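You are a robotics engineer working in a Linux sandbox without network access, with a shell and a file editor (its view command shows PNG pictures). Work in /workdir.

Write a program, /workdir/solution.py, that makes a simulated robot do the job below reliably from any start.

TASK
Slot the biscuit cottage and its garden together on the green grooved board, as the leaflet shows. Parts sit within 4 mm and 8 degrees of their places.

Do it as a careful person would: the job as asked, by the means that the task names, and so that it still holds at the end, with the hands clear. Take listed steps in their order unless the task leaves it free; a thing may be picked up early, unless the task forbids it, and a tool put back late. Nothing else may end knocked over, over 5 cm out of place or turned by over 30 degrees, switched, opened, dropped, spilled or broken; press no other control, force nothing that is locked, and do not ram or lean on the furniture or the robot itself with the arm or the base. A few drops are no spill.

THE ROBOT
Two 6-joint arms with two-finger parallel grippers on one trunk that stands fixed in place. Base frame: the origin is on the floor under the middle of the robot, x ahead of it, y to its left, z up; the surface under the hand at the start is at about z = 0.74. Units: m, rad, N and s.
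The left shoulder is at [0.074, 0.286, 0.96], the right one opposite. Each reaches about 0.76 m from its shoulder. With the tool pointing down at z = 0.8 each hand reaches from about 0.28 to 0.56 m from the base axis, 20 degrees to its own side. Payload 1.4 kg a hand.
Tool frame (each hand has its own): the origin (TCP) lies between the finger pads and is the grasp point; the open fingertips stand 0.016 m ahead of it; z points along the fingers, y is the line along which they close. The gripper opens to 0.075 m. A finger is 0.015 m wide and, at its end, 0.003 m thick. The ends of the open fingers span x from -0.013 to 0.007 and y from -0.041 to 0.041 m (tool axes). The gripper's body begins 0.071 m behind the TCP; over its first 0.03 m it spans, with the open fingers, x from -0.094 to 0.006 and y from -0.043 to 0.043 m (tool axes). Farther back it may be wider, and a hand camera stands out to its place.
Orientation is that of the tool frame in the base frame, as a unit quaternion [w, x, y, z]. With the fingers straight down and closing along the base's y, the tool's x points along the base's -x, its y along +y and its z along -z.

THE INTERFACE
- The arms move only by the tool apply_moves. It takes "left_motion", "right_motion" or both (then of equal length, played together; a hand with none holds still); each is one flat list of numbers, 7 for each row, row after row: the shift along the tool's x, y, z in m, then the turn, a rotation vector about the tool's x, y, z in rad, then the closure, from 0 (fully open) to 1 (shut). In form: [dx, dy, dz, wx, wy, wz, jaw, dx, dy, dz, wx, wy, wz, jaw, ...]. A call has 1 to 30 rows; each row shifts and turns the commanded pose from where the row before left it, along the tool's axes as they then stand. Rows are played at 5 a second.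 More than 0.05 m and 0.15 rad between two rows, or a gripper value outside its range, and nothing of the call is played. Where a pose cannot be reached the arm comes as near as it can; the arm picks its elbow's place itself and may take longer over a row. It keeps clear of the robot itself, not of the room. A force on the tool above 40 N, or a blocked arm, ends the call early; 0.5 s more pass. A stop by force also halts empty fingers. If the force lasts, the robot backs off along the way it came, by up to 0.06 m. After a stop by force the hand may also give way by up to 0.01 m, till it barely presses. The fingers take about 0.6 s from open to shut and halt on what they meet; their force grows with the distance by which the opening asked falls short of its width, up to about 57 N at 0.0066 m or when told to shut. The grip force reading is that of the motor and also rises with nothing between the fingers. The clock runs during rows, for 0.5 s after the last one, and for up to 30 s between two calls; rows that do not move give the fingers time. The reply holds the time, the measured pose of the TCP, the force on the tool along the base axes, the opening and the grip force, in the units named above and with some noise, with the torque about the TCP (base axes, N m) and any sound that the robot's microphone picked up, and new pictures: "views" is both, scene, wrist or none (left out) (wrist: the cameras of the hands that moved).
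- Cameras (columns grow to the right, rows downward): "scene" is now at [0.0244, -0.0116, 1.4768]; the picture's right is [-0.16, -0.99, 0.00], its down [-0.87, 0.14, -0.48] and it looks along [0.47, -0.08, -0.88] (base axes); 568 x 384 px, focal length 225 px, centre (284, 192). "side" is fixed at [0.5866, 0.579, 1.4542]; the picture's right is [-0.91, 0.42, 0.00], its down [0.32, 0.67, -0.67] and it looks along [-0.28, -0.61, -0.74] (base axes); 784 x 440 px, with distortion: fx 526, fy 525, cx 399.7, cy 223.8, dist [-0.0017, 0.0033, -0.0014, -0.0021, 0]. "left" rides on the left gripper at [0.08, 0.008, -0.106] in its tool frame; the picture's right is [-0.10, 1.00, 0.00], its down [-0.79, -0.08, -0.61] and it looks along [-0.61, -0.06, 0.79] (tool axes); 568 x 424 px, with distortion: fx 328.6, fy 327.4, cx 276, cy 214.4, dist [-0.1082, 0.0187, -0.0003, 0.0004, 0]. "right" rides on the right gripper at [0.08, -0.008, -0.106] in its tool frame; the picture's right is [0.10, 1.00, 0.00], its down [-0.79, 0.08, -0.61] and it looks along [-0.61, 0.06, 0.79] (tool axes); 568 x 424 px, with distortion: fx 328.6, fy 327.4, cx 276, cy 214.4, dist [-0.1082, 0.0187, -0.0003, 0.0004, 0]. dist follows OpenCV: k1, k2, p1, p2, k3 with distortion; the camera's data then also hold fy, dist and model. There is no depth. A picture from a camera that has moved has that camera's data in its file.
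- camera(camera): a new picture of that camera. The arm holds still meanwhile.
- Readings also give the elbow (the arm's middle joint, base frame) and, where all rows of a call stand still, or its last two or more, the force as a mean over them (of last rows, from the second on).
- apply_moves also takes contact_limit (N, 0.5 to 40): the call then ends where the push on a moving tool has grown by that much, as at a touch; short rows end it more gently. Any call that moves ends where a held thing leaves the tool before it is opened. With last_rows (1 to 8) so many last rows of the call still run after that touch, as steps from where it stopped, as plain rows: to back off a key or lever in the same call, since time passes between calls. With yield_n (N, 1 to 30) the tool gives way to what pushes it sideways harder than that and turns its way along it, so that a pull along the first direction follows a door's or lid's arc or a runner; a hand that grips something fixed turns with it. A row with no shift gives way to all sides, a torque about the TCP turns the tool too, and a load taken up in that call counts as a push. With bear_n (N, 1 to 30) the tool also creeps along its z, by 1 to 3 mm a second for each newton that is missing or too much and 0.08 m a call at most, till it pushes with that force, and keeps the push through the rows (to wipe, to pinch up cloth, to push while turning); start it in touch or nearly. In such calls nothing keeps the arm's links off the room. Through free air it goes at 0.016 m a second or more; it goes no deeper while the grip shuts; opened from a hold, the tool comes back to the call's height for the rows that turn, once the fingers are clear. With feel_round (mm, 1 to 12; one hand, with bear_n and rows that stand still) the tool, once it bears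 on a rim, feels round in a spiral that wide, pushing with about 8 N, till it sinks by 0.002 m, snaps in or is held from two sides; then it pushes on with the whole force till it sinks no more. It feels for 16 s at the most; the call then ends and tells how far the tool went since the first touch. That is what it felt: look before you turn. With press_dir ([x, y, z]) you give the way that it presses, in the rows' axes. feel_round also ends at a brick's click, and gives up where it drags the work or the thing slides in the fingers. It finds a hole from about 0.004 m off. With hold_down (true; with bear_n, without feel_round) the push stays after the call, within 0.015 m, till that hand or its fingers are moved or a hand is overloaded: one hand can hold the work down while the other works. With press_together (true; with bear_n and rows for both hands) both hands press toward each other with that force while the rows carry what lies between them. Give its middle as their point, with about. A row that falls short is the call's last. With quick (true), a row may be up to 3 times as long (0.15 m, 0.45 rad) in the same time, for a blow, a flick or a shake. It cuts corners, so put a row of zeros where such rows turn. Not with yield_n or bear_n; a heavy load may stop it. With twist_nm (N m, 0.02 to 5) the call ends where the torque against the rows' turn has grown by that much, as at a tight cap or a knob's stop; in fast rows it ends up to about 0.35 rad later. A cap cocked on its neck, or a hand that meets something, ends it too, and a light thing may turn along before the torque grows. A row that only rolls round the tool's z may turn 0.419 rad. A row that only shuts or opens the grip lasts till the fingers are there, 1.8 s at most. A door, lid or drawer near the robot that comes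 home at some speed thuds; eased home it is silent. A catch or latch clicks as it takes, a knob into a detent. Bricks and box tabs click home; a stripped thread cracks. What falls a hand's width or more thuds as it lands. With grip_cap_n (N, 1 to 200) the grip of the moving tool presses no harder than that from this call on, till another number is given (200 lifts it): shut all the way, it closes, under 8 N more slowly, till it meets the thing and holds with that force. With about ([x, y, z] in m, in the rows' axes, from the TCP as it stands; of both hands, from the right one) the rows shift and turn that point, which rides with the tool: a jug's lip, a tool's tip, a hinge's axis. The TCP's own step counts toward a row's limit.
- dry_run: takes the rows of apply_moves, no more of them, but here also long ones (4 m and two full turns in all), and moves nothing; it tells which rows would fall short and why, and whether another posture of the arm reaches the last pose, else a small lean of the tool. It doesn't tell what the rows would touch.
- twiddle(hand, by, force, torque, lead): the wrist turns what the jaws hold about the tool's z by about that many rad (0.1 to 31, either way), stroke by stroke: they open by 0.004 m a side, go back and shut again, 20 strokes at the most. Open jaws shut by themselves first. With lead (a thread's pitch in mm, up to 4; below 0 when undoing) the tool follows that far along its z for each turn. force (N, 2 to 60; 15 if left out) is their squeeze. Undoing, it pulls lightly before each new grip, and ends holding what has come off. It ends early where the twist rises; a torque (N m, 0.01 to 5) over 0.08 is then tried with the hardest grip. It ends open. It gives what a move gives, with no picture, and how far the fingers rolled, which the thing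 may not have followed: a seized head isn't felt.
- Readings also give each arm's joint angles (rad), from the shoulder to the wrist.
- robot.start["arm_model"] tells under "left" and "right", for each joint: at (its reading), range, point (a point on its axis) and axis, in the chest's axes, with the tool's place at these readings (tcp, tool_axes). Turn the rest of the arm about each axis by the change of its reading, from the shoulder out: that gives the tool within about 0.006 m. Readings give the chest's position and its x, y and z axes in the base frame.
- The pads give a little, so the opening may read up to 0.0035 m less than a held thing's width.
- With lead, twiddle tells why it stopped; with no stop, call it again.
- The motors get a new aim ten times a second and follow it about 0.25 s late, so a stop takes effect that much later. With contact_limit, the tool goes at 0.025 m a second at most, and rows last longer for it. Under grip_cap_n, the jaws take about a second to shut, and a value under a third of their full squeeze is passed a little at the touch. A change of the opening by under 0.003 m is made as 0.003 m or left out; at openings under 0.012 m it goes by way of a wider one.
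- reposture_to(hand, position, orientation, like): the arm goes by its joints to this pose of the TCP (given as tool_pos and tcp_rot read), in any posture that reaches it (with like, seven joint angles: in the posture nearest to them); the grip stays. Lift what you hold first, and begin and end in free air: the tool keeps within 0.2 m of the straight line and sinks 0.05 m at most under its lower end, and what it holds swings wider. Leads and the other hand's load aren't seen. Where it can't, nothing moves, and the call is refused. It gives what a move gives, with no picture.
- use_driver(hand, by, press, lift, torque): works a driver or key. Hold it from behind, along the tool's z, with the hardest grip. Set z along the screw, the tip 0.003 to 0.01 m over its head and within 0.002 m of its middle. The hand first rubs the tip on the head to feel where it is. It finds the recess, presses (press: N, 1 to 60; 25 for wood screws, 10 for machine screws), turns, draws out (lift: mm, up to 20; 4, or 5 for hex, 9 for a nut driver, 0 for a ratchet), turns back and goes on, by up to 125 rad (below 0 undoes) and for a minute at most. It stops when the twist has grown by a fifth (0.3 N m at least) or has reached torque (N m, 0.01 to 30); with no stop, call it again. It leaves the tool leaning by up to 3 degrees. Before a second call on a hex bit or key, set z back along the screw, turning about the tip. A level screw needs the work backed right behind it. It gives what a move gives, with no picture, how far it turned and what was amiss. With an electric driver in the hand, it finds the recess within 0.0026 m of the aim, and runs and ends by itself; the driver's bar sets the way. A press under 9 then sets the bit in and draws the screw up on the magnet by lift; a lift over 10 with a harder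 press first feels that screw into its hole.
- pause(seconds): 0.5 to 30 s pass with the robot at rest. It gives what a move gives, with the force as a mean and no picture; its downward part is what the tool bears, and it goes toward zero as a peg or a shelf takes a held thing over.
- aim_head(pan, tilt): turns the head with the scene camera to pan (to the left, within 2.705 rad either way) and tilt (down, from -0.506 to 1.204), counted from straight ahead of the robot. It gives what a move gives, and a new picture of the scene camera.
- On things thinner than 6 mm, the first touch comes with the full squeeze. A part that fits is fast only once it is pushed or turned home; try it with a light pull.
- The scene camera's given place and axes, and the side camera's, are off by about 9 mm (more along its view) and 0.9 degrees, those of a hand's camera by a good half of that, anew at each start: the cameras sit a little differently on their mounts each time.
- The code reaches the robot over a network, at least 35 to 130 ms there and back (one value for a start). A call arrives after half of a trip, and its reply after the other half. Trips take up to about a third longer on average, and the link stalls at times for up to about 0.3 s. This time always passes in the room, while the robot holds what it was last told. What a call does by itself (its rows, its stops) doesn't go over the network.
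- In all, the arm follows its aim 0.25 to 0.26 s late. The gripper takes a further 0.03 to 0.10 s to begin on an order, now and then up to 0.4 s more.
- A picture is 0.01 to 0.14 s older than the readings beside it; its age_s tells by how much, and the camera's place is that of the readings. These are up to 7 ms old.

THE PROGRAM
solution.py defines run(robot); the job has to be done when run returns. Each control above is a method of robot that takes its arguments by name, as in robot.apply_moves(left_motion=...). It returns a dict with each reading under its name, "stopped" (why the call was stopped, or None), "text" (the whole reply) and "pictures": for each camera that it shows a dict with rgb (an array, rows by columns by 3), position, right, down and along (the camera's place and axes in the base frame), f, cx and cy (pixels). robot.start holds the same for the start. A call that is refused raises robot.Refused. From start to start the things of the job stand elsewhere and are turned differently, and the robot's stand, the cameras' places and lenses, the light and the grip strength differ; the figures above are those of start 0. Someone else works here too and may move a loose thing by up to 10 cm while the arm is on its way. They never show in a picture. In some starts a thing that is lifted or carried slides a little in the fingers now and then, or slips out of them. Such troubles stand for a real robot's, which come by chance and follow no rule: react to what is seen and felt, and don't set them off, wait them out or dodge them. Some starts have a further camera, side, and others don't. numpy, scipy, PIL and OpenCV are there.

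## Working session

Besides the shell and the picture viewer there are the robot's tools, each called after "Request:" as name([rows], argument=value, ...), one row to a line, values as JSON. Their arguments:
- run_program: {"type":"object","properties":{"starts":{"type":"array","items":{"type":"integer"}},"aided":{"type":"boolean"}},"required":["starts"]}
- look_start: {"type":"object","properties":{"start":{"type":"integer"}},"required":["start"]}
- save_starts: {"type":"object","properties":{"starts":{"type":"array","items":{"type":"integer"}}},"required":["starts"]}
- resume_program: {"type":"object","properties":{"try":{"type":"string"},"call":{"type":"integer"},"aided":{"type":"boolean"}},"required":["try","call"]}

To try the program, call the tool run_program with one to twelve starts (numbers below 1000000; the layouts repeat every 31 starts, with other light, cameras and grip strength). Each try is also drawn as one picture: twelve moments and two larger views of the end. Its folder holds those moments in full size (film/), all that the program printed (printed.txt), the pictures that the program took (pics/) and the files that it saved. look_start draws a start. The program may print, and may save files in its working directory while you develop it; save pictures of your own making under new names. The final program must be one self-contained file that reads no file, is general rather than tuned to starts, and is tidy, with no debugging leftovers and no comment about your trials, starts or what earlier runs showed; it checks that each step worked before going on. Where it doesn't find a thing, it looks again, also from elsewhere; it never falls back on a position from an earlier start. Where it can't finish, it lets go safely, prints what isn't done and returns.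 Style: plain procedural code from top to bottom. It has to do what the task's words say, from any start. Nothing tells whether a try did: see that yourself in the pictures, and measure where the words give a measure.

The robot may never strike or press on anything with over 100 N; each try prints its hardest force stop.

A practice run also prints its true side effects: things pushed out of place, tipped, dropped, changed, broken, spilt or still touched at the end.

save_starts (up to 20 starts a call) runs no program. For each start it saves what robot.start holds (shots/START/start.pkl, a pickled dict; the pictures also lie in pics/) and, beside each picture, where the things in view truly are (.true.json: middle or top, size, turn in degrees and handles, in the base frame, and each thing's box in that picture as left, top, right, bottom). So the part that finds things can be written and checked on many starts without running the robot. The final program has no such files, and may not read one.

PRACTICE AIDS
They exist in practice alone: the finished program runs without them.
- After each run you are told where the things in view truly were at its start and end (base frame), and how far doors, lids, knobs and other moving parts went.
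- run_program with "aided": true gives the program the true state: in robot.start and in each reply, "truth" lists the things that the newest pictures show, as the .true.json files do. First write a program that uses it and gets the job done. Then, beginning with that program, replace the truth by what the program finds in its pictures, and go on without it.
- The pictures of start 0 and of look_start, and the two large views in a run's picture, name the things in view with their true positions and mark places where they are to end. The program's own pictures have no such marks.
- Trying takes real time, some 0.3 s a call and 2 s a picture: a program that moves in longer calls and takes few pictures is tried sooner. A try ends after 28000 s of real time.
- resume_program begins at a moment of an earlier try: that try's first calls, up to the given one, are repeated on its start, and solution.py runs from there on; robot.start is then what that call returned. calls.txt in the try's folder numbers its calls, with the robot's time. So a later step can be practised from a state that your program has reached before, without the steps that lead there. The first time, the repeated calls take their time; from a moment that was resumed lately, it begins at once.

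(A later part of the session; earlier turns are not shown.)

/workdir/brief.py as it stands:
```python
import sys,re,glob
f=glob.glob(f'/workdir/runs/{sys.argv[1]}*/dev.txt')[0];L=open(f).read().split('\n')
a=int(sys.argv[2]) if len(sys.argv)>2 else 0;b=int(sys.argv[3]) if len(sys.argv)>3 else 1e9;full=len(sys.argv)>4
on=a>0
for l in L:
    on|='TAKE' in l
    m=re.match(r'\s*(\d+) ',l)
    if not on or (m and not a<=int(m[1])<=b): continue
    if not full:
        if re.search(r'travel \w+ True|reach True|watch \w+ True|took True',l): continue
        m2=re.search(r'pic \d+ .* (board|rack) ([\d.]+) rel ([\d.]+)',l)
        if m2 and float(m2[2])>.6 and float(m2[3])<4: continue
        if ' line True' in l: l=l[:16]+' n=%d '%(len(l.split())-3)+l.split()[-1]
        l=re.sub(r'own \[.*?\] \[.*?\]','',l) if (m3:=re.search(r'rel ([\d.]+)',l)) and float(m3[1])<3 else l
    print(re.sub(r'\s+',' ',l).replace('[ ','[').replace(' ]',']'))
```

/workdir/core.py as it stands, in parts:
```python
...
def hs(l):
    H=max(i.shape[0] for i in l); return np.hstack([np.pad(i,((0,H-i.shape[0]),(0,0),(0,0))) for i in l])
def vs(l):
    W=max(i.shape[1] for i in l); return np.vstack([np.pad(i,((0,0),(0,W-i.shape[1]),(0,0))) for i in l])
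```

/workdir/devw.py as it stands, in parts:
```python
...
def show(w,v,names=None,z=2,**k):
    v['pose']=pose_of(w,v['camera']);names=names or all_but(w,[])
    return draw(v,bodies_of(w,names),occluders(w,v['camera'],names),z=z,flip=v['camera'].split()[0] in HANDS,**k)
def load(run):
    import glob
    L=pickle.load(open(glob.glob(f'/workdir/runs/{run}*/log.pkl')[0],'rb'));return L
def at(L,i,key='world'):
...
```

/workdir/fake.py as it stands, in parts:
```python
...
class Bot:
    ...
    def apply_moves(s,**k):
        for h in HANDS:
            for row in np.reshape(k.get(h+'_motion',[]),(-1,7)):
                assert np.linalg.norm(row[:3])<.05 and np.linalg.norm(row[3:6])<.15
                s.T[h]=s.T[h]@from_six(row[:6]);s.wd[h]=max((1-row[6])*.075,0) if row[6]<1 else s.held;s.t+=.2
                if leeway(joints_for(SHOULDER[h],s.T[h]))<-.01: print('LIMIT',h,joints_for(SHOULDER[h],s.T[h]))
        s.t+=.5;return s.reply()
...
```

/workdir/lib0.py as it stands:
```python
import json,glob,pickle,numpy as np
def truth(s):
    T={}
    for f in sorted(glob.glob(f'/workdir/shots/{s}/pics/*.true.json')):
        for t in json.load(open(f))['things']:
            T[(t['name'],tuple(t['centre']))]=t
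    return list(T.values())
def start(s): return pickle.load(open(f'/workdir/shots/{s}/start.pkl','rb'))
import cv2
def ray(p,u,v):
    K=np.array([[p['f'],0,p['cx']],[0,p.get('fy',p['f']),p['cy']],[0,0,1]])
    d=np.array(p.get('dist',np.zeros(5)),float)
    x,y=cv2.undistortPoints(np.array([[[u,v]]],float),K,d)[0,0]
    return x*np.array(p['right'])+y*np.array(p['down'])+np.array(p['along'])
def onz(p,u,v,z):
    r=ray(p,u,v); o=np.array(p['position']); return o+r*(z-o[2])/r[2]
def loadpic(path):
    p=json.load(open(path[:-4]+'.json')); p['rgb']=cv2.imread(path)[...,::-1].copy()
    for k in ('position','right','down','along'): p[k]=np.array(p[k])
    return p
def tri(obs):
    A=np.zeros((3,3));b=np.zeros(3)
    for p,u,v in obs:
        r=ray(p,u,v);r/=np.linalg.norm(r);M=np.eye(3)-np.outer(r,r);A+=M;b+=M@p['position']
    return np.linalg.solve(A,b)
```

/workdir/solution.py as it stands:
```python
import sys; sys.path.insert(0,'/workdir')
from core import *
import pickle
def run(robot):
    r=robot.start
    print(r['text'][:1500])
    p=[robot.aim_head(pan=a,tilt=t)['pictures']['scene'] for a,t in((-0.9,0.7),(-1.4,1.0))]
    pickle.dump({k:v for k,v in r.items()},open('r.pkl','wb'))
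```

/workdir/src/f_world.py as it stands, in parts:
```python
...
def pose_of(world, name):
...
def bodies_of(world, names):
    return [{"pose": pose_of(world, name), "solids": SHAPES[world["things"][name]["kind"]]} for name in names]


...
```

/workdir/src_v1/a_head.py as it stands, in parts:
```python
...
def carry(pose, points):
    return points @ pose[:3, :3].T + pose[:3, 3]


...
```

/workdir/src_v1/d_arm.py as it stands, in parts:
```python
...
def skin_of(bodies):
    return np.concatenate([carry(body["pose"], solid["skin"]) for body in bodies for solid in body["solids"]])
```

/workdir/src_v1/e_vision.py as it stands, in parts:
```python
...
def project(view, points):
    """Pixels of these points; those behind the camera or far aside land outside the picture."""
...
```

View /workdir/v/room.png

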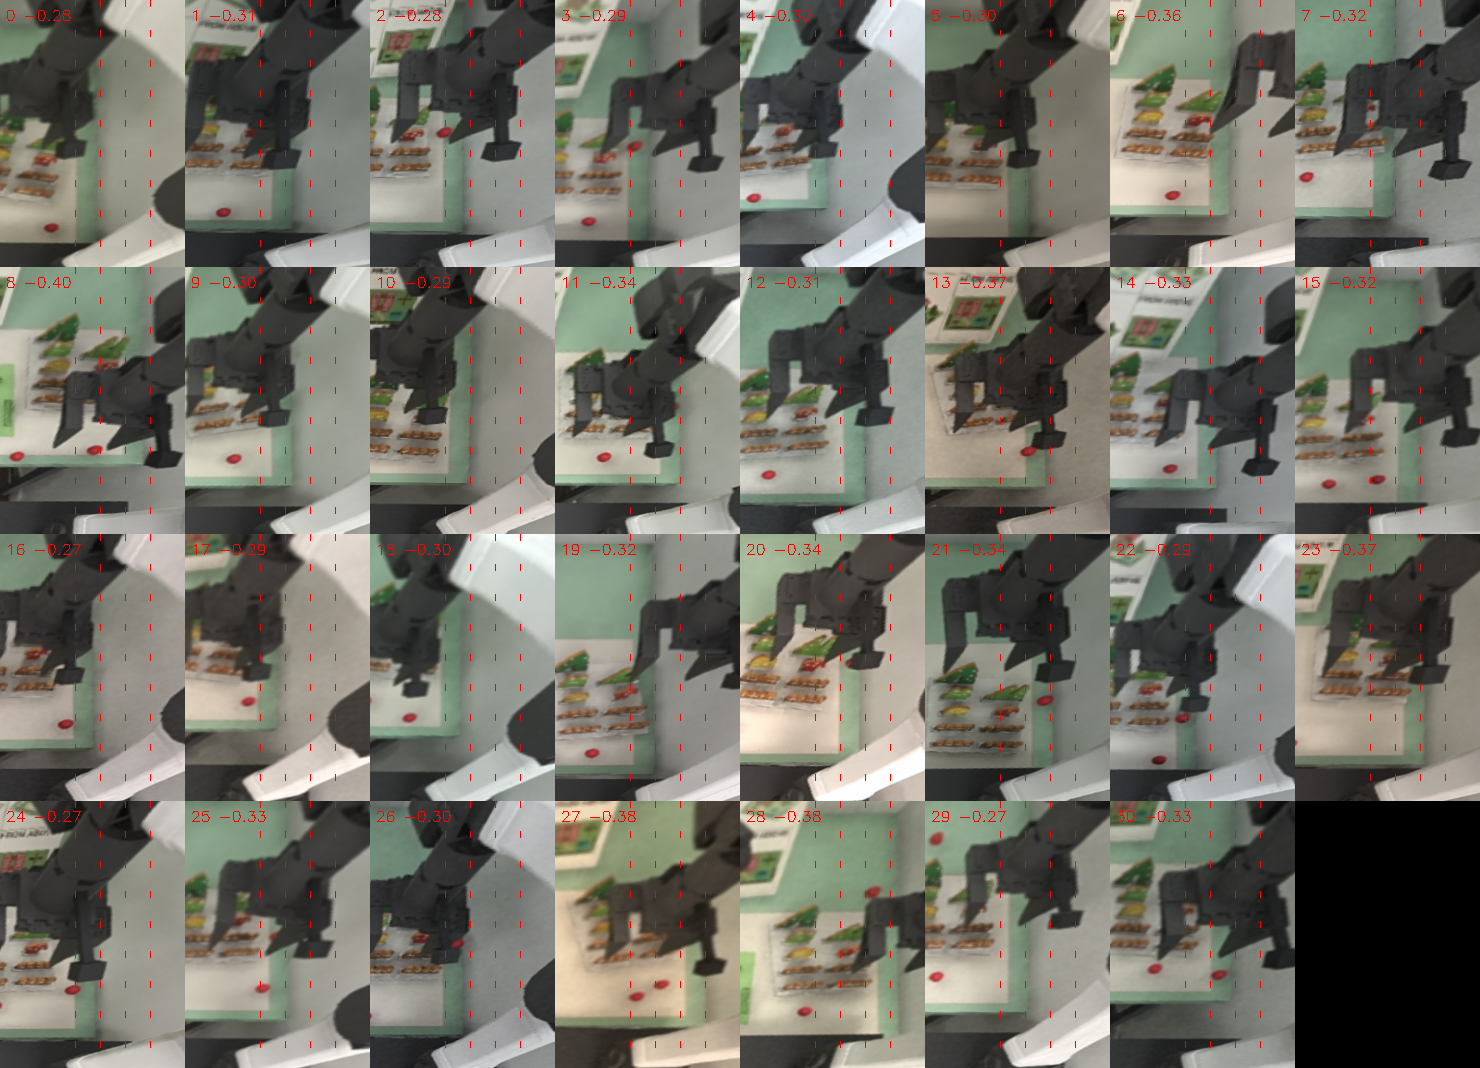

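```bash
cd /workdir
grep -n "TAKE\| set \|RAKE\|raked\|SEEK\|sought\|FAILED" runs/019_start9/dev.txt | cut -c1-170 | sed 's/  */ /g'
```

```text
69: 116 TAKE cleft tree 8 right face-42 at [-11. 0. 58.] tilt 0 cost 0.4 to board [82. 56.] call 43
91: 186 set True cleft tree 8 misfit [0.4 0.7] pre 0.7/1.0/1 call 70 t 167.9
92: 187 TAKE wall 1 left face+0 at [ 0. 0. 50.] tilt 0 cost 0.0 to board [-81. 36.] call 70
116: 249 set True wall 1 misfit [0.4 0.3] pre 0.4/2.2/0 call 94 t 219.1
117: 250 TAKE wall 2 left face+0 at [18. 0. 50.] tilt 0 cost 1.3 to board [-9. 36.] call 94
139: 303 set True wall 2 misfit [0.2 0.2] pre 1.1/1.6/1 call 115 t 260.8
140: 303 TAKE pointed tree 9 right edge-42 at [-0. -4. 62.] tilt 0 cost 2.6 to board [82. 56.] call 115
163: 368 set True pointed tree 9 misfit [0.3 0.5] pre -0.5/2.1/1 call 150 t 323.1
164: 368 TAKE gable 3 left edge-28 at [ -0. -3. 115.] tilt 0 cost 0.8 to board [-45. 1.] call 150
187: 434 set True gable 3 misfit [0.7 0.6] pre -0.2/2.7/0 call 182 t 377.6
188: 434 TAKE gable 4 left edge-35 at [ -0. -3. 115.] tilt 0 cost 0.9 to board [-45. 70.] call 182
226: 650 set False gable 4 misfit [72.7 1.1] pre 28.1/5.9/1 call 254 t 517.2
241: 703 set True gable 4 misfit [1.1 1.1] pre -1.5/2.9/0 call 275 t 546.2
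242: 704 TAKE roof 2 left edge+28 at [ 7. 0. 17.] tilt 0 cost 1.7 to board [-10. 36.] call 275
265: 795 set True roof 2 misfit [0.5 0.8] pre 1.8/1.3/0 call 306 t 610.7
266: 795 TAKE roof 1 left edge+0 at [-0. 0. 16.] tilt 0 cost 0.0 to board [-80. 36.] call 306
302:1023 set False roof 1 misfit [25.4 0.6] pre 5.7/4.2/2 call 371 t 746.3
318:1080 set True roof 1 misfit [5. 9.] pre 3.6/2.2/1 call 391 t 778.9
319:1080 TAKE roof 1 left edge+0 at [-0. 0. 16.] tilt 0 cost 0.0 to board [-80. 36.] call 391
356:1307 set False roof 1 misfit [26. 0.4] pre 6.9/4.1/1 call 451 t 902.3
390:1536 set False roof 1 misfit [21.2 0.4] pre 5.9/2.5/2 call 507 t 1025.6
391:1536 FAILED roof
```

```bash
cd /workdir && python3 brief.py 019_start9 434 1310 | cut -c1-220
```

```text
 434 pic 41 right gable 3 0.78 rel 0.3 TRUE-EST [0.7 -1.8 -0.1] tilt 0/1
 434 set True gable 3 misfit [0.7 0.6] pre -0.2/2.7/0 call 182 t 377.6
 434 TAKE gable 4 left edge-35 at [-0. -3. 115.] tilt 0 cost 0.9 to board [-45. 70.] call 182
 440 pic 42 left house rack 0.59 rel 0.8 
 477 pic 43 right gable 4 0.86 rel 1.6 TRUE-EST [-0.6 -4.7 0.9] tilt 1/1
 479 pic 44 left gable 4 0.44 rel 0.0 TRUE-EST [-0.1 -4.2 0.3] tilt 1/1
 488 line True n=7 63.7/0.8/-3
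 520 lower False 63.7/0.8/-3 56.8/0.3/-2 50.3/0.5/-0 43.4/1.1/1 35.0/1.3/1 28.6/1.7/2 27.9/4.5/10 W 28.1/9.8/10 27.5/10.1/14
 548 pic 45 right gable 4 0.71 rel 6.0 own [0. -1.2 0.3] [-0.2 0.1 -0.1] TRUE-EST [0.4 -6.6 1.1] tilt 2/1
 550 pic 46 left board 0.75 rel 6.9 own [-3. 4.5 -0.] [-0. -0. 0.9] 
 550 pic 46 left gable 4 0.38 rel 0.0 TRUE-EST [-3.8 -2.1 0.3] tilt 2/1
 553 line True n=4 67.2/0.7/-3
 593 lower True 67.2/0.7/-3 59.9/1.8/-3 56.0/2.8/1 46.6/1.0/0 40.4/2.1/2 31.8/1.9/1 25.2/2.2/3 21.4/3.9/7 W 14.9/1.6/1 10.3/1.6/4 1.5/1.2/3 0.4/2.5/5
 598 pic 47 right board 0.75 rel 6.0 own [1.7 -2.8 -0.] [0. -0. -0.6] 
 598 pic 47 right gable 4 0.69 rel 8.1 own [-0.8 7.6 -2.4] [9.7 0.5 -0.2] TRUE-EST [1.4 -6.5 4.1] tilt 2/10
 619 pic 48 right gable 4 0.79 rel 9.1 own [0.7 -9.3 2.2] [-10.5 -0.4 0.7] TRUE-EST [-2.6 -4.4 0.8] tilt 2/1
 621 pic 49 left gable 4 0.4 rel 0.0 TRUE-EST [-2. -3.7 0.6] tilt 2/1
 630 line True n=10 64.4/0.8/-3
 642 lower False 64.4/0.8/-3 59.3/0.3/0 52.4/1.4/1 43.6/0.5/0 36.0/0.2/1 28.6/1.5/2 27.4/5.3/8
 650 set False gable 4 misfit [72.7 1.1] pre 28.1/5.9/1 call 254 t 517.2
 660 pic 50 right gable 4 0.77 rel 4.1 own [0. -0.5 0.3] [-0.3 -0.1 0.1] TRUE-EST [-1.4 -5.1 2.1] tilt 3/1
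 663 pic 51 left board 0.75 rel 5.6 own [-1.1 4. -0.] [0. 0. 0.] 
 663 pic 51 left gable 4 0.39 rel 0.0 TRUE-EST [-2.7 -0.3 1.3] tilt 3/1
 666 line True n=3 62.4/0.2/-4
 691 lower True 62.4/0.2/-4 58.1/2.7/0 51.1/1.2/1 42.8/1.1/1 34.5/1.4/1 26.8/1.5/1 19.7/1.5/2 15.2/2.1/6 4.8/2.2/3 1.2/2.4/6 -0.5/2.6/8
 695 pic 52 right board 0.77 rel 4.6 own [1.1 -3.7 -0.] [0. -0. -0.] 
 696 pic 52 right gable 4 0.78 rel 2.3 TRUE-EST [-1. -4.4 2.6] tilt 2/0
 703 pic 53 right gable 4 0.82 rel 0.6 TRUE-EST [-0.5 -1.4 0.4] tilt 0/1
 703 set True gable 4 misfit [1.1 1.1] pre -1.5/2.9/0 call 275 t 546.2
 704 TAKE roof 2 left edge+28 at [7. 0. 17.] tilt 0 cost 1.7 to board [-10. 36.] call 275
 711 pic 54 left roof 2 0.92 rel 0.9 
 739 pic 55 right roof 2 0.79 rel 2.8 TRUE-EST [1.2 -1.1 0.9] tilt 57/34
 742 pic 56 left roof 2 0.75 rel 0.5 TRUE-EST [0.8 -1.4 0.3] tilt 57/34
 746 line True n=4 16.2/0.3/-8
 785 lower True 16.2/0.3/-8 13.4/1.3/-6 13.3/1.2/-1 11.0/1.4/2 10.2/2.3/6 9.0/2.1/9 W 9.0/2.1/9 8.7/2.1/11 W 1.7/1.2/4 -0.5/1.4/6
 789 pic 57 right roof 2 0.81 rel 2.6 TRUE-EST [0.5 -0.9 0.5] tilt 55/35
 795 pic 58 right roof 2 0.95 rel 0.8 TRUE-EST [0.8 -1. 0.2] tilt 55/34
 795 set True roof 2 misfit [0.5 0.8] pre 1.8/1.3/0 call 306 t 610.7
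 795 TAKE roof 1 left edge+0 at [-0. 0. 16.] tilt 0 cost 0.0 to board [-80. 36.] call 306
 800 pic 59 left roof 1 0.96 rel 1.1 
 831 pic 60 right roof 1 0.83 rel 4.1 own [-2.1 -0.4 -2.] [-0.1 0.6 -0.2] TRUE-EST [0.5 -3.5 1.8] tilt 56/33
 834 pic 61 left roof 1 0.89 rel 2.3 TRUE-EST [0.2 -0.4 0.2] tilt 56/34
 839 line True n=4 19.0/0.7/2
 881 lower False 19.0/0.7/2 16.6/2.7/4 12.1/0.8/4 11.0/2.4/8 W 8.9/2.2/6 8.3/1.8/10 W 6.9/2.1/9 6.4/2.7/12
 897 pic 62 right roof 1 0.74 rel 3.9 own [-0.4 0. 0.7] [0.3 0.2 -0.] TRUE-EST [0.8 -3.4 2.1] tilt 56/34
 900 pic 63 left roof 1 0.66 rel 0.3 TRUE-EST [-0. -2.6 1.5] tilt 56/34
 909 line True n=8 16.1/0.7/1
 951 lower False 16.1/0.7/1 12.3/1.1/2 10.0/0.6/5 8.5/0.9/9 W 6.8/2.5/7 5.5/2.9/11 W 4.0/2.7/9 3.4/3.0/12
 967 pic 64 right board 0.6 rel 4.2 own [1.2 -0.3 0.] [0. 0. 0.] 
 967 pic 64 right roof 1 0.76 rel 3.9 own [-0.5 -0. 3.6] [-0. -1. -0.] TRUE-EST [-1.9 -2.6 1.7] tilt 56/34
 969 pic 65 left roof 1 0.9 rel 1.6 TRUE-EST [-0.4 -0.9 2.] tilt 56/34
 975 line True n=6 18.2/0.3/2
1016 lower False 18.2/0.3/2 14.5/1.9/3 10.4/0.6/4 9.0/1.8/8 W 7.7/2.0/6 7.1/2.9/11 W 4.9/3.7/8 4.2/3.7/12
1023 set False roof 1 misfit [25.4 0.6] pre 5.7/4.2/2 call 371 t 746.3
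1044 pic 66 right roof 1 0.71 rel 7.0 own [-1.4 -0. 6.5] [0.4 3.2 -0.1] TRUE-EST [1.1 -3.3 -0.6] tilt 56/34
1047 pic 67 left roof 1 0.91 rel 3.5 own [2.4 0.1 -2.6] [0.1 -3.2 0.3] TRUE-EST [0.3 -1.4 1.6] tilt 56/34
1054 line True n=6 17.6/0.5/3
1068 lower True 17.6/0.5/3 12.0/0.8/2 9.6/0.7/5 5.8/1.3/6 2.9/1.8/8 1.4/2.0/11
1072 pic 68 right roof 1 0.76 rel 0.5 TRUE-EST [-0.6 -2.3 2.4] tilt 55/36
1080 pic 69 right roof 1 0.83 rel 5.2 own [-1.9 -2.8 3.9] [0.7 8.7 2.1] TRUE-EST [1.4 -3.2 2.9] tilt 55/36
1080 set True roof 1 misfit [5. 9.] pre 3.6/2.2/1 call 391 t 778.9
1080 TAKE roof 1 left edge+0 at [-0. 0. 16.] tilt 0 cost 0.0 to board [-80. 36.] call 391
1087 pic 70 left board 0.6 rel 1.4 
1118 pic 71 right roof 1 0.8 rel 4.0 own [-1.5 -0.4 1.4] [-0. 1. -0.] TRUE-EST [0.3 -5. 3.4] tilt 56/34
1120 pic 72 left board 0.75 rel 4.5 own [-0.8 0.9 -0.] [0. -0. 0.] 
1120 pic 72 left roof 1 0.89 rel 1.9 TRUE-EST [-0.1 -1.3 0.6] tilt 56/34
1126 line True n=5 17.1/0.2/2
1170 lower False 17.1/0.2/2 13.3/1.2/3 11.4/3.6/6 9.8/4.3/9 W 9.0/3.6/9 8.6/4.2/12 W 6.8/3.8/10 6.6/3.6/11
1186 pic 73 right roof 1 0.87 rel 2.5 TRUE-EST [-1.9 -4.3 2.6] tilt 56/34
1189 pic 74 left roof 1 0.66 rel 0.3 TRUE-EST [-0.7 -2.3 2.1] tilt 56/34
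1192 line True n=4 18.8/0.9/1
1238 lower False 18.8/0.9/1 14.9/2.3/2 10.4/2.5/2 9.3/1.2/6 W 7.7/0.9/5 6.7/1.7/9 W 5.2/2.3/7 4.6/3.1/11
1255 pic 75 right roof 1 0.85 rel 5.4 own [-1.9 -0. 4.6] [0.3 0.2 0.1] TRUE-EST [1.6 -2.9 1.4] tilt 56/34
1257 pic 76 left roof 1 0.9 rel 2.0 TRUE-EST [1. -0.9 0.8] tilt 56/35
1262 line True n=5 18.7/0.8/1
1302 lower False 18.7/0.8/1 14.7/1.5/2 11.8/1.7/4 11.0/1.8/8 W 9.0/2.0/6 8.2/2.5/11 W 6.6/2.7/9 5.7/3.8/11
1307 set False roof 1 misfit [26. 0.4] pre 6.9/4.1/1 call 451 t 902.3
Not done: 1 x roof not in place.
Not done: 1 x toadstool not in place.
Not done: 1 x frog not in place.
Not done: 2 x gumdrop not in place.
Not done: 1 x gate not in place.
Not done: 4 x fence not in place.
```

```bash
cd /workdir && cat > v/t3.py <<'E'
import sys;sys.path.insert(0,'/workdir')
from devw import *
L=load(sys.argv[1]);ims=[]
for a in sys.argv[2:]:
    i,n=a.split(':');i=int(i);n=n.replace('_',' ')
    w,v=at(L,i,'after');im=show(w,v,[n],z=4)
    p=project(v,skin_of(bodies_of(w,[n])));p=(np.array(v['rgb'].shape[1::-1])-p)*4
    lo=np.maximum(p.min(0)-50,0).astype(int);hi=(p.max(0)+50).astype(int)
    ims.append(im[lo[1]:hi[1],lo[0]:hi[0]])
    print(i,'cam in part frame',(carry(inv(pose_of(w,n)),v['pose'][:3,3])*1e3).round())
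cv2.imwrite('v/t3.png',vs([hs(ims[i:i+2]) for i in range(0,len(ims),2)]))
E
OMP_NUM_THREADS=1 python3 v/t3.py 019_start9 43:gable_4 44:gable_4 68:roof_1 69:roof_1
```

```text
43 cam in part frame [ 79. 183. 154.]
44 cam in part frame [  -8. -137.  161.]
68 cam in part frame [204. 139. 230.]
69 cam in part frame [207. 127. 236.]
```

View /workdir/v/t3.png

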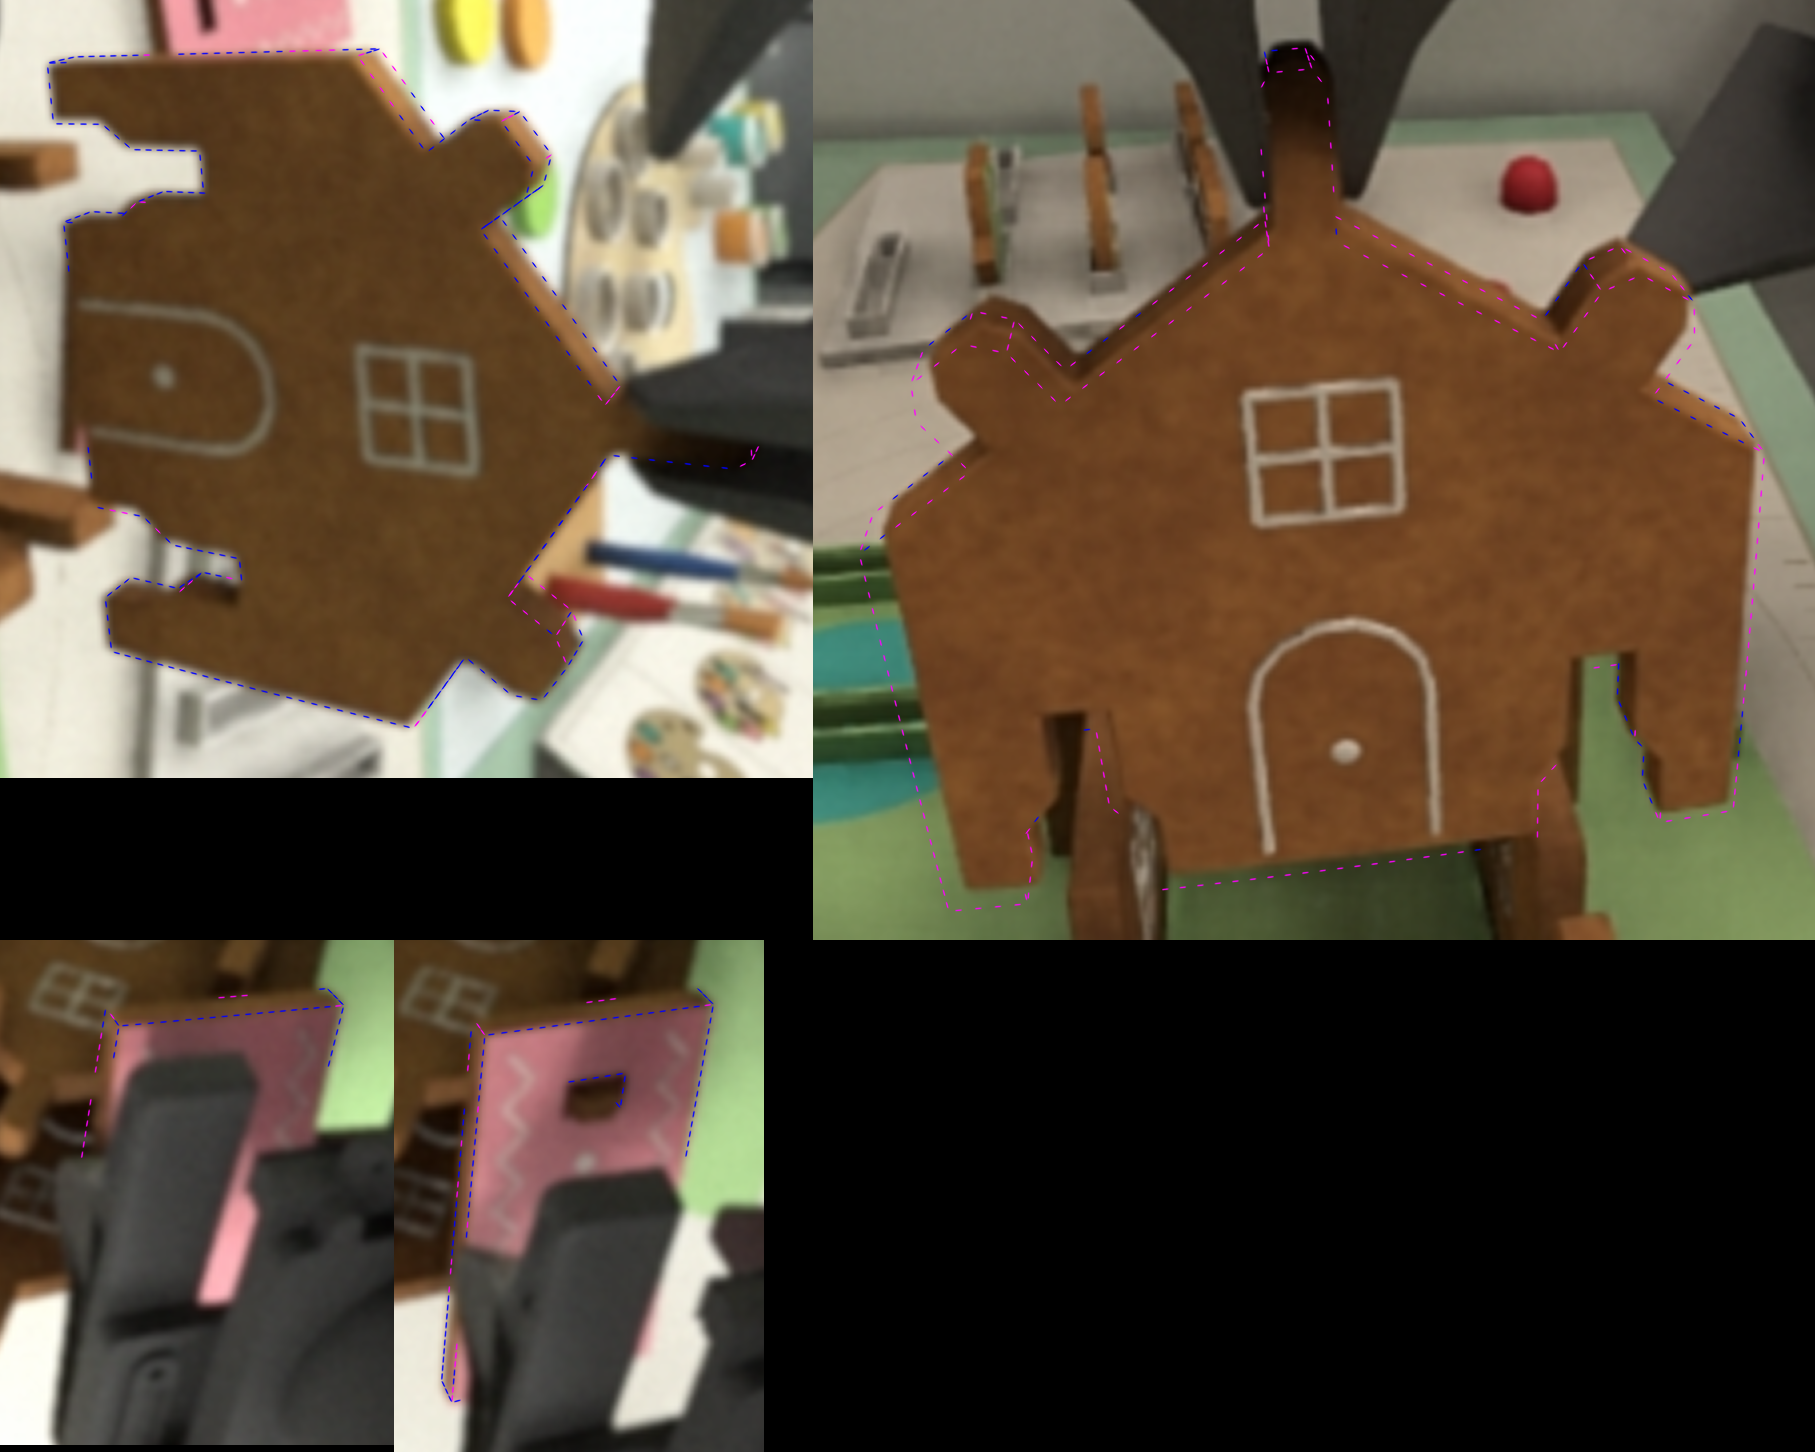

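```bash
cd /workdir && for s in 0 2 9 11 21; do echo == $s; grep -E "TAKE|took" runs/019_start$s/dev.txt | awk '/TAKE/{t=$3" "$4" "$5" "$6" "$7} /took True/{print t, $4*1000, $5}' | tr '\n' ';' ; echo; done; cat runs/021_start21/solution.py; cat runs/021_start21/printed.txt | head -50;  cat runs/020_start21/printed.txt | head -40
```

```text
== 0
cleft tree 8 right face+0 6.5 9.3;wall 1 left face+0 at 5.9 37.4;wall 2 left face+14 at 6.5 9.4;pointed tree 9 right face+0 7.3 16.4;gable 4 left face-14 at 6.5 8.7;gable 3 left face+0 at 6.2 41.2;roof 2 right edge-28 at 56.4 10.6;roof 1 left edge+0 at 56.7 9.8;toadstool 6 right edge+0 at 42.4 9.6;frog 7 right face+0 at 6.5 37.6;gumdrop 1 right edge+0 at 25.1 3.9;gumdrop 2 right edge+28 at 24.6 3.2;gumdrop 2 left edge+0 at 24 7.5;gate 5 right face-21 at 5.4 36.7;fence 3 right face-7 at 6.2 36.9;fence 2 right face-7 at 6.2 37.4;fence 1 right face+0 at 6.2 6.5;fence 4 right edge+7 at 67.2 6.2;
== 2
cleft tree 8 right face-7 6.2 35.6;wall 1 left face-21 at 6 35.3;wall 2 left edge-21 at 60 9.1;pointed tree 9 right edge-21 42.8 10.9;gable 3 left face+21 at 6.6 7.8;gable 4 left edge-21 at 7.6 12.7;roof 1 right edge-35 at 56.5 10.5;roof 2 left edge+0 at 56.7 10.8;toadstool 6 right edge-42 at 42.8 6.7;frog 7 right face-14 at 6.7 37.1;gumdrop 2 left edge-21 at 23.8 5.9;gumdrop 1 right edge+21 at 23.7 5.9;gate 5 right face+0 at 6.2 35.4;fence 3 right face-35 at 6.5 36.7;fence 4 right face-7 at 7.7 13.6;fence 2 right face-7 at 6.2 35.8;fence 1 right face+0 at 6.6 36.6;gumdrop 2 left edge+21 at 24.4 7.2;
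== 9
cleft tree 8 right face-42 7.2 14.2;wall 1 left face+0 at 7.5 13.6;wall 2 left face+0 at 7.5 13.5;pointed tree 9 right edge-42 42.3 11.1;gable 3 left edge-28 at 7.8 8.1;gable 4 left edge-35 at 7.5 13.0;roof 2 left edge+28 at 56.7 10.7;roof 1 left edge+0 at 57 7.2;roof 1 left edge+0 at 56.7 7.9;
== 11
cleft tree 8 right face-35 6.5 7.7;wall 1 left face-49 at 5.4 31.5;wall 2 left edge-28 at 59.8 9.4;pointed tree 9 right edge-28 42.8 8.3;gable 3 left edge-42 at 7.5 10.7;gable 4 left edge-35 at 6.5 3.5;
== 21
cleft tree 8 right face+0 6.3 36.4;wall 1 left face-14 at 7.5 14.2;wall 2 right face-42 at 6.5 7.4;pointed tree 9 right edge+0 43 9.5;gable 3 left edge-28 at 6.5 35.7;
def run(robot):
    def go(op,n=2,dz=0,**k):
        r=robot.apply_moves(left_motion=[0,0,dz,0,0,0,1-op/75]*n,**k)
        return '%.1f/%.0f'%(r['left_grip_width']*1e3,r['left_gripper_force'])
    for a in (2,4,5,5.4,6.0,6.5,7.0,8,12):
        print('direct',a,*[(go(23),go(a,2))[1] for i in range(8)])
    for a in (5.4,6.5):
        print('200',a,*[(go(23),go(a,5,grip_cap_n=200))[1] for i in range(8)])
    for a in (5.4,6.5,4):
        print('cap12',a,*[(go(23,3),go(a,5,grip_cap_n=12))[1] for i in range(6)])
direct 2 1.0/0 2.0/0 2.2/0 2.5/0 1.3/0 2.5/0 2.7/0 1.5/0
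direct 4 5.0/0 3.7/0 3.5/0 3.0/0 4.0/0 4.0/0 4.0/0 4.3/0
direct 5 4.5/0 5.0/0 5.7/0 5.5/0 5.0/0 4.3/0 4.5/0 4.7/0
direct 5.4 5.5/0 5.3/0 6.3/0 4.7/0 5.3/0 4.5/0 5.3/0 4.5/0
direct 6.0 5.0/0 6.0/0 6.0/0 6.0/0 6.3/0 6.3/0 6.5/0 5.3/0
direct 6.5 6.5/0 7.0/0 5.7/0 7.5/0 6.7/0 5.7/0 7.5/0 6.7/0
direct 7.0 7.5/0 7.3/0 6.5/0 6.7/0 7.5/0 7.0/0 7.7/0 7.5/0
direct 8 7.3/0 8.5/0 9.0/0 8.0/0 8.0/0 8.0/0 8.0/0 8.0/0
direct 12 12.0/0 12.0/0 12.0/0 12.0/0 12.0/0 12.0/0 12.0/0 12.0/0
200 5.4 6.0/0 6.0/0 6.0/0 5.7/0 5.5/0 5.3/0 4.5/0 5.0/0
200 6.5 5.7/0 5.7/0 7.5/0 6.7/0 7.5/0 7.0/0 6.0/0 6.0/0
cap12 5.4 6.7/0 5.7/0 5.5/0 5.3/0 6.5/0 5.3/0
cap12 6.5 7.5/0 7.7/0 5.5/0 5.3/0 7.0/0 6.0/0
cap12 4 5.7/0 5.5/0 5.0/0 2.7/0 5.5/0 5.3/0
direct 5.4 7.5/14>7.5/14>7.5/14 6.5/38>6.3/37>6.3/37 6.7/11>6.7/12>6.7/12 6.0/42>6.5/8>6.5/8 6.5/7>6.5/8>6.5/8 6.5/7>6.5/6>6.5/7
direct 6.0 6.5/7>6.5/7>6.5/7 6.5/7>6.5/7>6.5/7 6.5/6>6.5/7>6.5/7 6.5/8>6.5/7>6.5/7 6.5/7>6.5/7>6.5/7 6.5/7>6.5/8>6.5/6
direct 6.3 7.3/0>7.3/0>7.3/0 5.7/42>5.7/42>5.7/41 6.5/5>6.5/5>6.5/5 7.3/0>7.3/0>7.3/0 6.7/2>6.7/2>6.7/2 6.5/6>6.5/6>6.5/5
direct 6.6 7.3/0>7.3/0>7.3/0 6.7/2>6.7/3>6.7/2 7.5/0>7.5/0>7.5/0 7.0/0>7.0/0>7.0/0 6.7/3>6.7/4>6.7/3 7.5/0>7.5/0>7.5/0
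direct 7.0 6.7/1>6.7/0>6.7/0 7.5/0>7.5/0>7.5/0 7.3/0>7.3/0>7.3/0 6.7/2>6.7/2>6.7/2 7.5/0>7.5/0>7.5/0 7.0/0>7.0/0>7.0/0
via 11 5.4 5.7/43>5.5/43 6.5/6>6.5/5 6.5/8>6.5/8 6.5/8>6.5/8 6.5/8>6.5/8 6.5/8>6.5/9
via 11 6.0 6.7/0>6.7/0 6.5/5>6.5/5 7.0/0>7.0/0 6.5/4>6.5/4 7.0/0>7.0/0 6.5/4>6.5/4
via 11 6.3 6.5/3>6.5/3 6.5/2>6.5/2 7.0/0>7.0/0 6.5/3>6.5/3 7.0/0>7.0/0 6.5/4>6.5/3
via 11 6.6 7.0/0>7.0/0 6.5/2>6.5/3 6.5/2>6.5/2 6.5/2>6.5/2 6.5/2>6.5/1 6.5/1>6.5/2
5rows 6.0 6.5/6 7.0/0 6.5/3 6.5/7 6.7/0 6.5/4 6.5/7 6.7/0
5rows 6.6 6.5/4 7.0/0 6.5/2 7.3/0 6.5/2 7.3/0 6.7/1 7.3/0
```

```bash
cd /workdir
cat > solution.py <<'E'
import numpy as np
def run(robot):
    def go(op,n=1,**k):
        r=robot.apply_moves(left_motion=[0,0,0,0,0,0,1-op/75]*n,**k)
        return r['left_grip_width']*1e3
    def show(t,l): print(t,' '.join('%+.1f'%x for x in l))
    for a in (7,8,9,10,11,12,14):
        show('23->%g'%a,[(go(23),go(a))[1]-a for i in range(10)])
    for s in (10.2,11,12.5,15,18,40):
        show('%g->7'%s,[(go(s),go(7))[1]-7 for i in range(10)])
    for s in (12.5,23):
        show('cap4 %g->7'%s,[(go(s,grip_cap_n=4),go(7,grip_cap_n=4))[1]-7 for i in range(10)])
    go(23,grip_cap_n=200)
    def ramp(l):
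        r=robot.apply_moves(left_motion=sum([[0,0,0,0,0,0,1-op/75] for op in l],[]))
        return r['left_grip_width']*1e3
    show('ramp',[ramp([23,23,16.6,13.4,10.2,7])-7 for i in range(10)])
    show('hold',[ramp([23,23,7,7,7,7,7,7])-7 for i in range(10)])
    print(robot.apply_moves(left_motion=[0,0,0,0,0,0,1-6/75])['text'][-300:])
E
```

```text
(no output)
```

Request:
run_program(starts=[21])

```text
start 21: the program ran to its end; ended at 357 s after 322 calls; force stops 0; side effects: none; picture: runs/023_start21/film.png
truly, at the start (base frame, m): grooved board middle [0.379, -0.068, 0.747], turned -95.0 degrees; wall biscuit middle [0.439, 0.207, 0.778], turned -89.0 degrees; wall biscuit middle [0.397, 0.207, 0.778], turned -89.0 degrees; gable biscuit middle [0.523, 0.209, 0.807], turned -89.0 degrees; gable biscuit middle [0.481, 0.208, 0.807], turned -89.0 degrees; cleft tree biscuit middle [0.385, -0.386, 0.784], turned -93.0 degrees; pointed tree biscuit middle [0.434, -0.297, 0.793], turned -93.0 degrees; frog biscuit middle [0.389, -0.295, 0.775], turned -93.0 degrees; toadstool biscuit middle [0.34, -0.384, 0.772], turned -93.0 degrees; fence biscuit middle [0.295, -0.382, 0.767], turned -93.0 degrees; fence biscuit middle [0.299, -0.29, 0.767], turned -93.0 degrees; fence biscuit middle [0.25, -0.38, 0.767], turned -93.0 degrees; fence biscuit middle [0.254, -0.288, 0.767], turned -93.0 degrees; gate biscuit middle [0.344, -0.292, 0.771], turned -93.0 degrees; roof biscuit middle [0.308, 0.2, 0.744], turned -87.0 degrees; roof biscuit middle [0.213, 0.204, 0.744], turned -86.0 degrees
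truly, at the end (base frame, m): grooved board middle [0.379, -0.068, 0.747], turned -95.0 degrees; wall biscuit middle [0.439, 0.207, 0.778], turned -89.0 degrees; wall biscuit middle [0.397, 0.207, 0.778], turned -89.0 degrees; gable biscuit middle [0.523, 0.209, 0.807], turned -89.0 degrees; gable biscuit middle [0.481, 0.208, 0.807], turned -89.0 degrees; cleft tree biscuit middle [0.385, -0.386, 0.784], turned -93.0 degrees; pointed tree biscuit middle [0.434, -0.297, 0.793], turned -93.0 degrees; frog biscuit middle [0.389, -0.295, 0.775], turned -93.0 degrees; toadstool biscuit middle [0.34, -0.384, 0.772], turned -93.0 degrees; fence biscuit middle [0.295, -0.382, 0.767], turned -93.0 degrees; fence biscuit middle [0.299, -0.29, 0.767], turned -93.0 degrees; fence biscuit middle [0.25, -0.38, 0.767], turned -93.0 degrees; fence biscuit middle [0.254, -0.288, 0.767], turned -93.0 degrees; gate biscuit middle [0.344, -0.292, 0.771], turned -93.0 degrees; roof biscuit middle [0.308, 0.2, 0.744], turned -87.0 degrees; roof biscuit middle [0.213, 0.204, 0.744], turned -86.0 degrees
23->7 +0.0 -1.0 -0.7 -0.5 +0.3 -0.5 -0.3 +0.5 +0.0 +0.7
23->8 -0.5 +1.0 +0.0 +0.0 +0.0 +0.3 +0.5 +1.0 -0.3 -0.5
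23->9 +0.0 -0.7 -0.5 -0.2 +0.5 +0.2 -0.7 -0.2 +0.2 -0.5
23->10 -0.8 +0.3 +0.3 +0.3 +0.3 +0.3 +0.3 +0.3 +0.3 +0.3
23->11 +0.2 +0.2 +0.2 +0.2 +0.2 +0.2 +0.2 +0.2 +0.2 +0.2
23->12 +0.3 +0.3 +0.3 +0.3 +0.3 +0.3 +0.3 +0.3 +0.3 +0.3
23->14 +0.3 +0.3 +0.3 +0.3 +0.3 +0.3 +0.3 +0.3 +0.3 +0.3
10.2->7 -0.5 +0.0 +0.0 +0.3 +0.7 -0.5 -0.3 -0.5 +0.0 +0.7
11->7 +0.3 -0.5 -0.7 -0.5 +0.3 -0.5 +0.3 -0.7 -0.5 -0.7
12.5->7 -0.5 +0.3 -0.5 +0.3 -0.7 -0.3 +0.5 -0.3 +0.5 +0.3
15->7 -0.5 -0.3 +0.5 +0.0 -1.0 -0.7 -0.7 -0.5 +0.3 -0.5
18->7 +0.0 +0.7 +0.5 -0.3 +0.5 +0.3 -0.5 +0.0 -1.0 -0.7
40->7 -0.7 -0.3 +0.5 -0.3 +0.5 +0.0 +0.7 +0.5 +0.3 -0.5
cap4 12.5->7 -0.5 +0.0 +1.3 -1.0 +1.0 +1.3 +1.0 +0.7 -0.7 -0.5
cap4 23->7 +0.0 -1.3 -0.7 +0.0 -0.5 +0.7 +0.0 +0.0 -0.7 +0.0
ramp +1.0 -0.5 -1.0 +1.0 +0.7 +0.0 +0.7 -0.3 +0.0 -0.7
hold -0.5 +0.3 -0.5 +0.3 -0.7 -0.5 +0.3 -0.5 +0.0 -1.0

right_joint angles: [0.23, 0.168, 0.0, 1.548, 1.424, 1.566, 0.23]
right_elbow: [0.122, -0.2851, 1.22]
left joints allow a turn about the tool's z of: [2.967, -1.222]
chest position: [-0.0001, -0.0, 0.96]
chest axes: [[1.0, 0.0, 0.0], [0.0, 1.0, 0.0], [0.0, 0.0, 1.0]]
head pan, tilt: [-0.162, 1.114]
```

```bash
cd /workdir && sed -n '92,101p;164,172p' runs/019_start9/dev.txt | cut -c1-150 | sed 's/  */ /g'
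cat > solution.py <<'E'
import numpy as np
def run(robot):
    def go(l,**k):
        r=robot.apply_moves(left_motion=sum([[0,0,0,0,0,0,1-op/75] for op in l],[]),**k)
        return '%.1f/%.0f'%(r['left_grip_width']*1e3,r['left_gripper_force'])
    print(robot.start['left_grip_width'])
    go([14],grip_cap_n=200)
    for a in (8.0,7.6,7.3,7.0,6.8,6.6,7.3):
        print(a,*[(go([12.5]),go([a,a]))[1] for i in range(12)],'hold',go([a]*5),go([a]*5))
E
```

```text
 187 TAKE wall 1 left face+0 at [ 0. 0. 50.] tilt 0 cost 0.0 to board [-81. 36.] call 70
 191 travel right True [ 0.252 -0.328 0.99 ] lead [2.1 1.1 1.4] [-0.7 -0.1 -0.5] call 71
 197 travel left True [0.499 0.254 0.85 ] lead [ 1.4 -1.8 2.4] [ 0.2 0.3 -0.4] call 73
 198 pic 22 left house rack 0.79 rel 0.7 own [-0.1 0. -0. ] [ 0. 0. -0.] 
 200 reach True [-1. -0.3 1. ] [ 0.2 -0.3 0.2] call 75
 201 reach True [ 0.3 0.1 -0.6] [-0.1 -0.1 -0.1] call 76
 203 reach True [-0.1 -0.7 0.5] [ 0.3 0.2 -0.1] call 77
 210 reach True [-0.5 -0.7 1.1] [ 0.3 -0. -0. ] call 80
 210 took True 0.0075 13.6 call 80
 215 travel left True [0.363 0.033 0.816] lead [1.9 2.4 1.1] [-0.2 0.4 -0.4] call 81
 368 TAKE gable 3 left edge-28 at [ -0. -3. 115.] tilt 0 cost 0.8 to board [-45. 1.] call 150
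 372 travel right True [ 0.251 -0.329 0.99 ] lead [ 1.7 2.7 -0.6] [-0.5 0.1 -0.2] call 151
 375 travel left True [0.577 0.238 0.904] lead [0.5 4.4 0.9] [-0.9 0. -0.2] call 152
 376 pic 37 left house rack 0.67 rel 2.9 own [-1. 0.4 -0. ] [0. 0. 0.1] 
 377 reach True [1. 0.9 0.8] [-0.1 0.2 0. ] call 154
 378 reach True [-2.9 0.4 -1.5] [-0.1 -0.1 0. ] call 155
 378 reach True [ 0.1 0.2 -0.1] [ 0. -0.1 0.1] call 156
 384 reach True [2.2 0.4 1.7] [ 0.1 0.7 -0. ] call 159
 384 took True 0.0078 8.1 call 159
```

Request:
resume_program(try="019_start9", call=77)

```text
start 9: the program ran to its end; ended at 382 s after 183 calls; force stops 0; side effects: cot wall2 is still touched; picture: runs/024_start9/film.png
truly, at the start (base frame, m): grooved board middle [0.454, 0.017, 0.747], turned 7.0 degrees; wall biscuit middle [0.543, 0.256, 0.778], turned -100.0 degrees; wall biscuit middle [0.502, 0.264, 0.778], turned -100.0 degrees; gable biscuit middle [0.626, 0.241, 0.807], turned -100.0 degrees; gable biscuit middle [0.585, 0.248, 0.807], turned -100.0 degrees; cleft tree biscuit middle [0.57, -0.34, 0.784], turned -77.0 degrees; pointed tree biscuit middle [0.594, -0.24, 0.793], turned -77.0 degrees; frog biscuit middle [0.55, -0.25, 0.775], turned -77.0 degrees; toadstool biscuit middle [0.526, -0.349, 0.772], turned -77.0 degrees; fence biscuit middle [0.482, -0.359, 0.767], turned -77.0 degrees; fence biscuit middle [0.462, -0.269, 0.767], turned -77.0 degrees; fence biscuit middle [0.438, -0.369, 0.767], turned -77.0 degrees; fence biscuit middle [0.418, -0.279, 0.767], turned -77.0 degrees; gate biscuit middle [0.506, -0.26, 0.771], turned -77.0 degrees; roof biscuit middle [0.421, 0.218, 0.744], turned -95.0 degrees; roof biscuit middle [0.318,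 0.258, 0.744], turned -77.0 degrees
truly, at the end (base frame, m): grooved board middle [0.453, 0.017, 0.747], turned 7.0 degrees; wall biscuit middle [0.542, 0.256, 0.778], turned -100.0 degrees; wall biscuit middle [0.5, 0.265, 0.778], turned -100.0 degrees; gable biscuit middle [0.625, 0.242, 0.807], turned -100.0 degrees; gable biscuit middle [0.583, 0.249, 0.807], turned -100.0 degrees; cleft tree biscuit middle [0.528, 0.081, 0.781], turned 7.0 degrees; pointed tree biscuit middle [0.594, -0.24, 0.793], turned -77.0 degrees; frog biscuit middle [0.55, -0.25, 0.775], turned -77.0 degrees; toadstool biscuit middle [0.526, -0.349, 0.772], turned -77.0 degrees; fence biscuit middle [0.482, -0.359, 0.767], turned -77.0 degrees; fence biscuit middle [0.462, -0.27, 0.767], turned -77.0 degrees; fence biscuit middle [0.438, -0.369, 0.767], turned -77.0 degrees; fence biscuit middle [0.418, -0.279, 0.767], turned -77.0 degrees; gate biscuit middle [0.506, -0.26, 0.771], turned -77.0 degrees; roof biscuit middle [0.421, 0.218, 0.744], turned -95.0 degrees; roof biscuit middle [0.318, 0.258, 0.744], turned -77.0 degrees
0.0246
8.0 8.7/0 7.5/0 7.2/0 8.7/0 7.2/0 8.4/0 8.7/0 7.2/0 8.4/0 8.7/0 7.2/0 8.4/0 hold 8.4/0 8.4/0
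7.6 6.9/1 8.1/0 7.8/0 7.8/0 7.5/0 7.2/0 8.7/0 7.2/0 8.1/0 8.4/0 6.9/0 8.1/0 hold 8.1/0 8.1/0
7.3 8.1/0 8.1/0 8.1/0 6.9/2 7.8/0 7.5/0 7.2/0 6.9/2 7.8/0 7.8/0 7.2/0 6.9/2 hold 6.9/1 6.9/2
7.0 7.8/0 7.8/0 7.8/0 7.5/0 6.9/1 6.9/4 7.5/0 7.2/0 6.9/2 7.8/0 7.8/0 7.8/0 hold 7.8/0 7.8/0
6.8 7.2/0 6.9/1 6.9/5 7.5/0 7.2/0 6.9/2 6.9/5 7.5/0 7.2/0 6.9/3 7.8/0 7.5/0 hold 7.5/0 7.5/0
6.6 7.2/0 6.9/4 6.9/6 7.5/0 7.2/0 6.9/3 6.9/6 7.5/0 7.2/0 6.9/3 6.9/6 7.5/0 hold 7.5/0 7.5/0
7.3 7.2/0 8.1/0 6.9/3 7.8/0 7.5/0 7.2/0 8.1/0 6.9/3 7.8/0 7.5/0 7.2/0 6.9/3 hold 6.9/2 6.9/2
```

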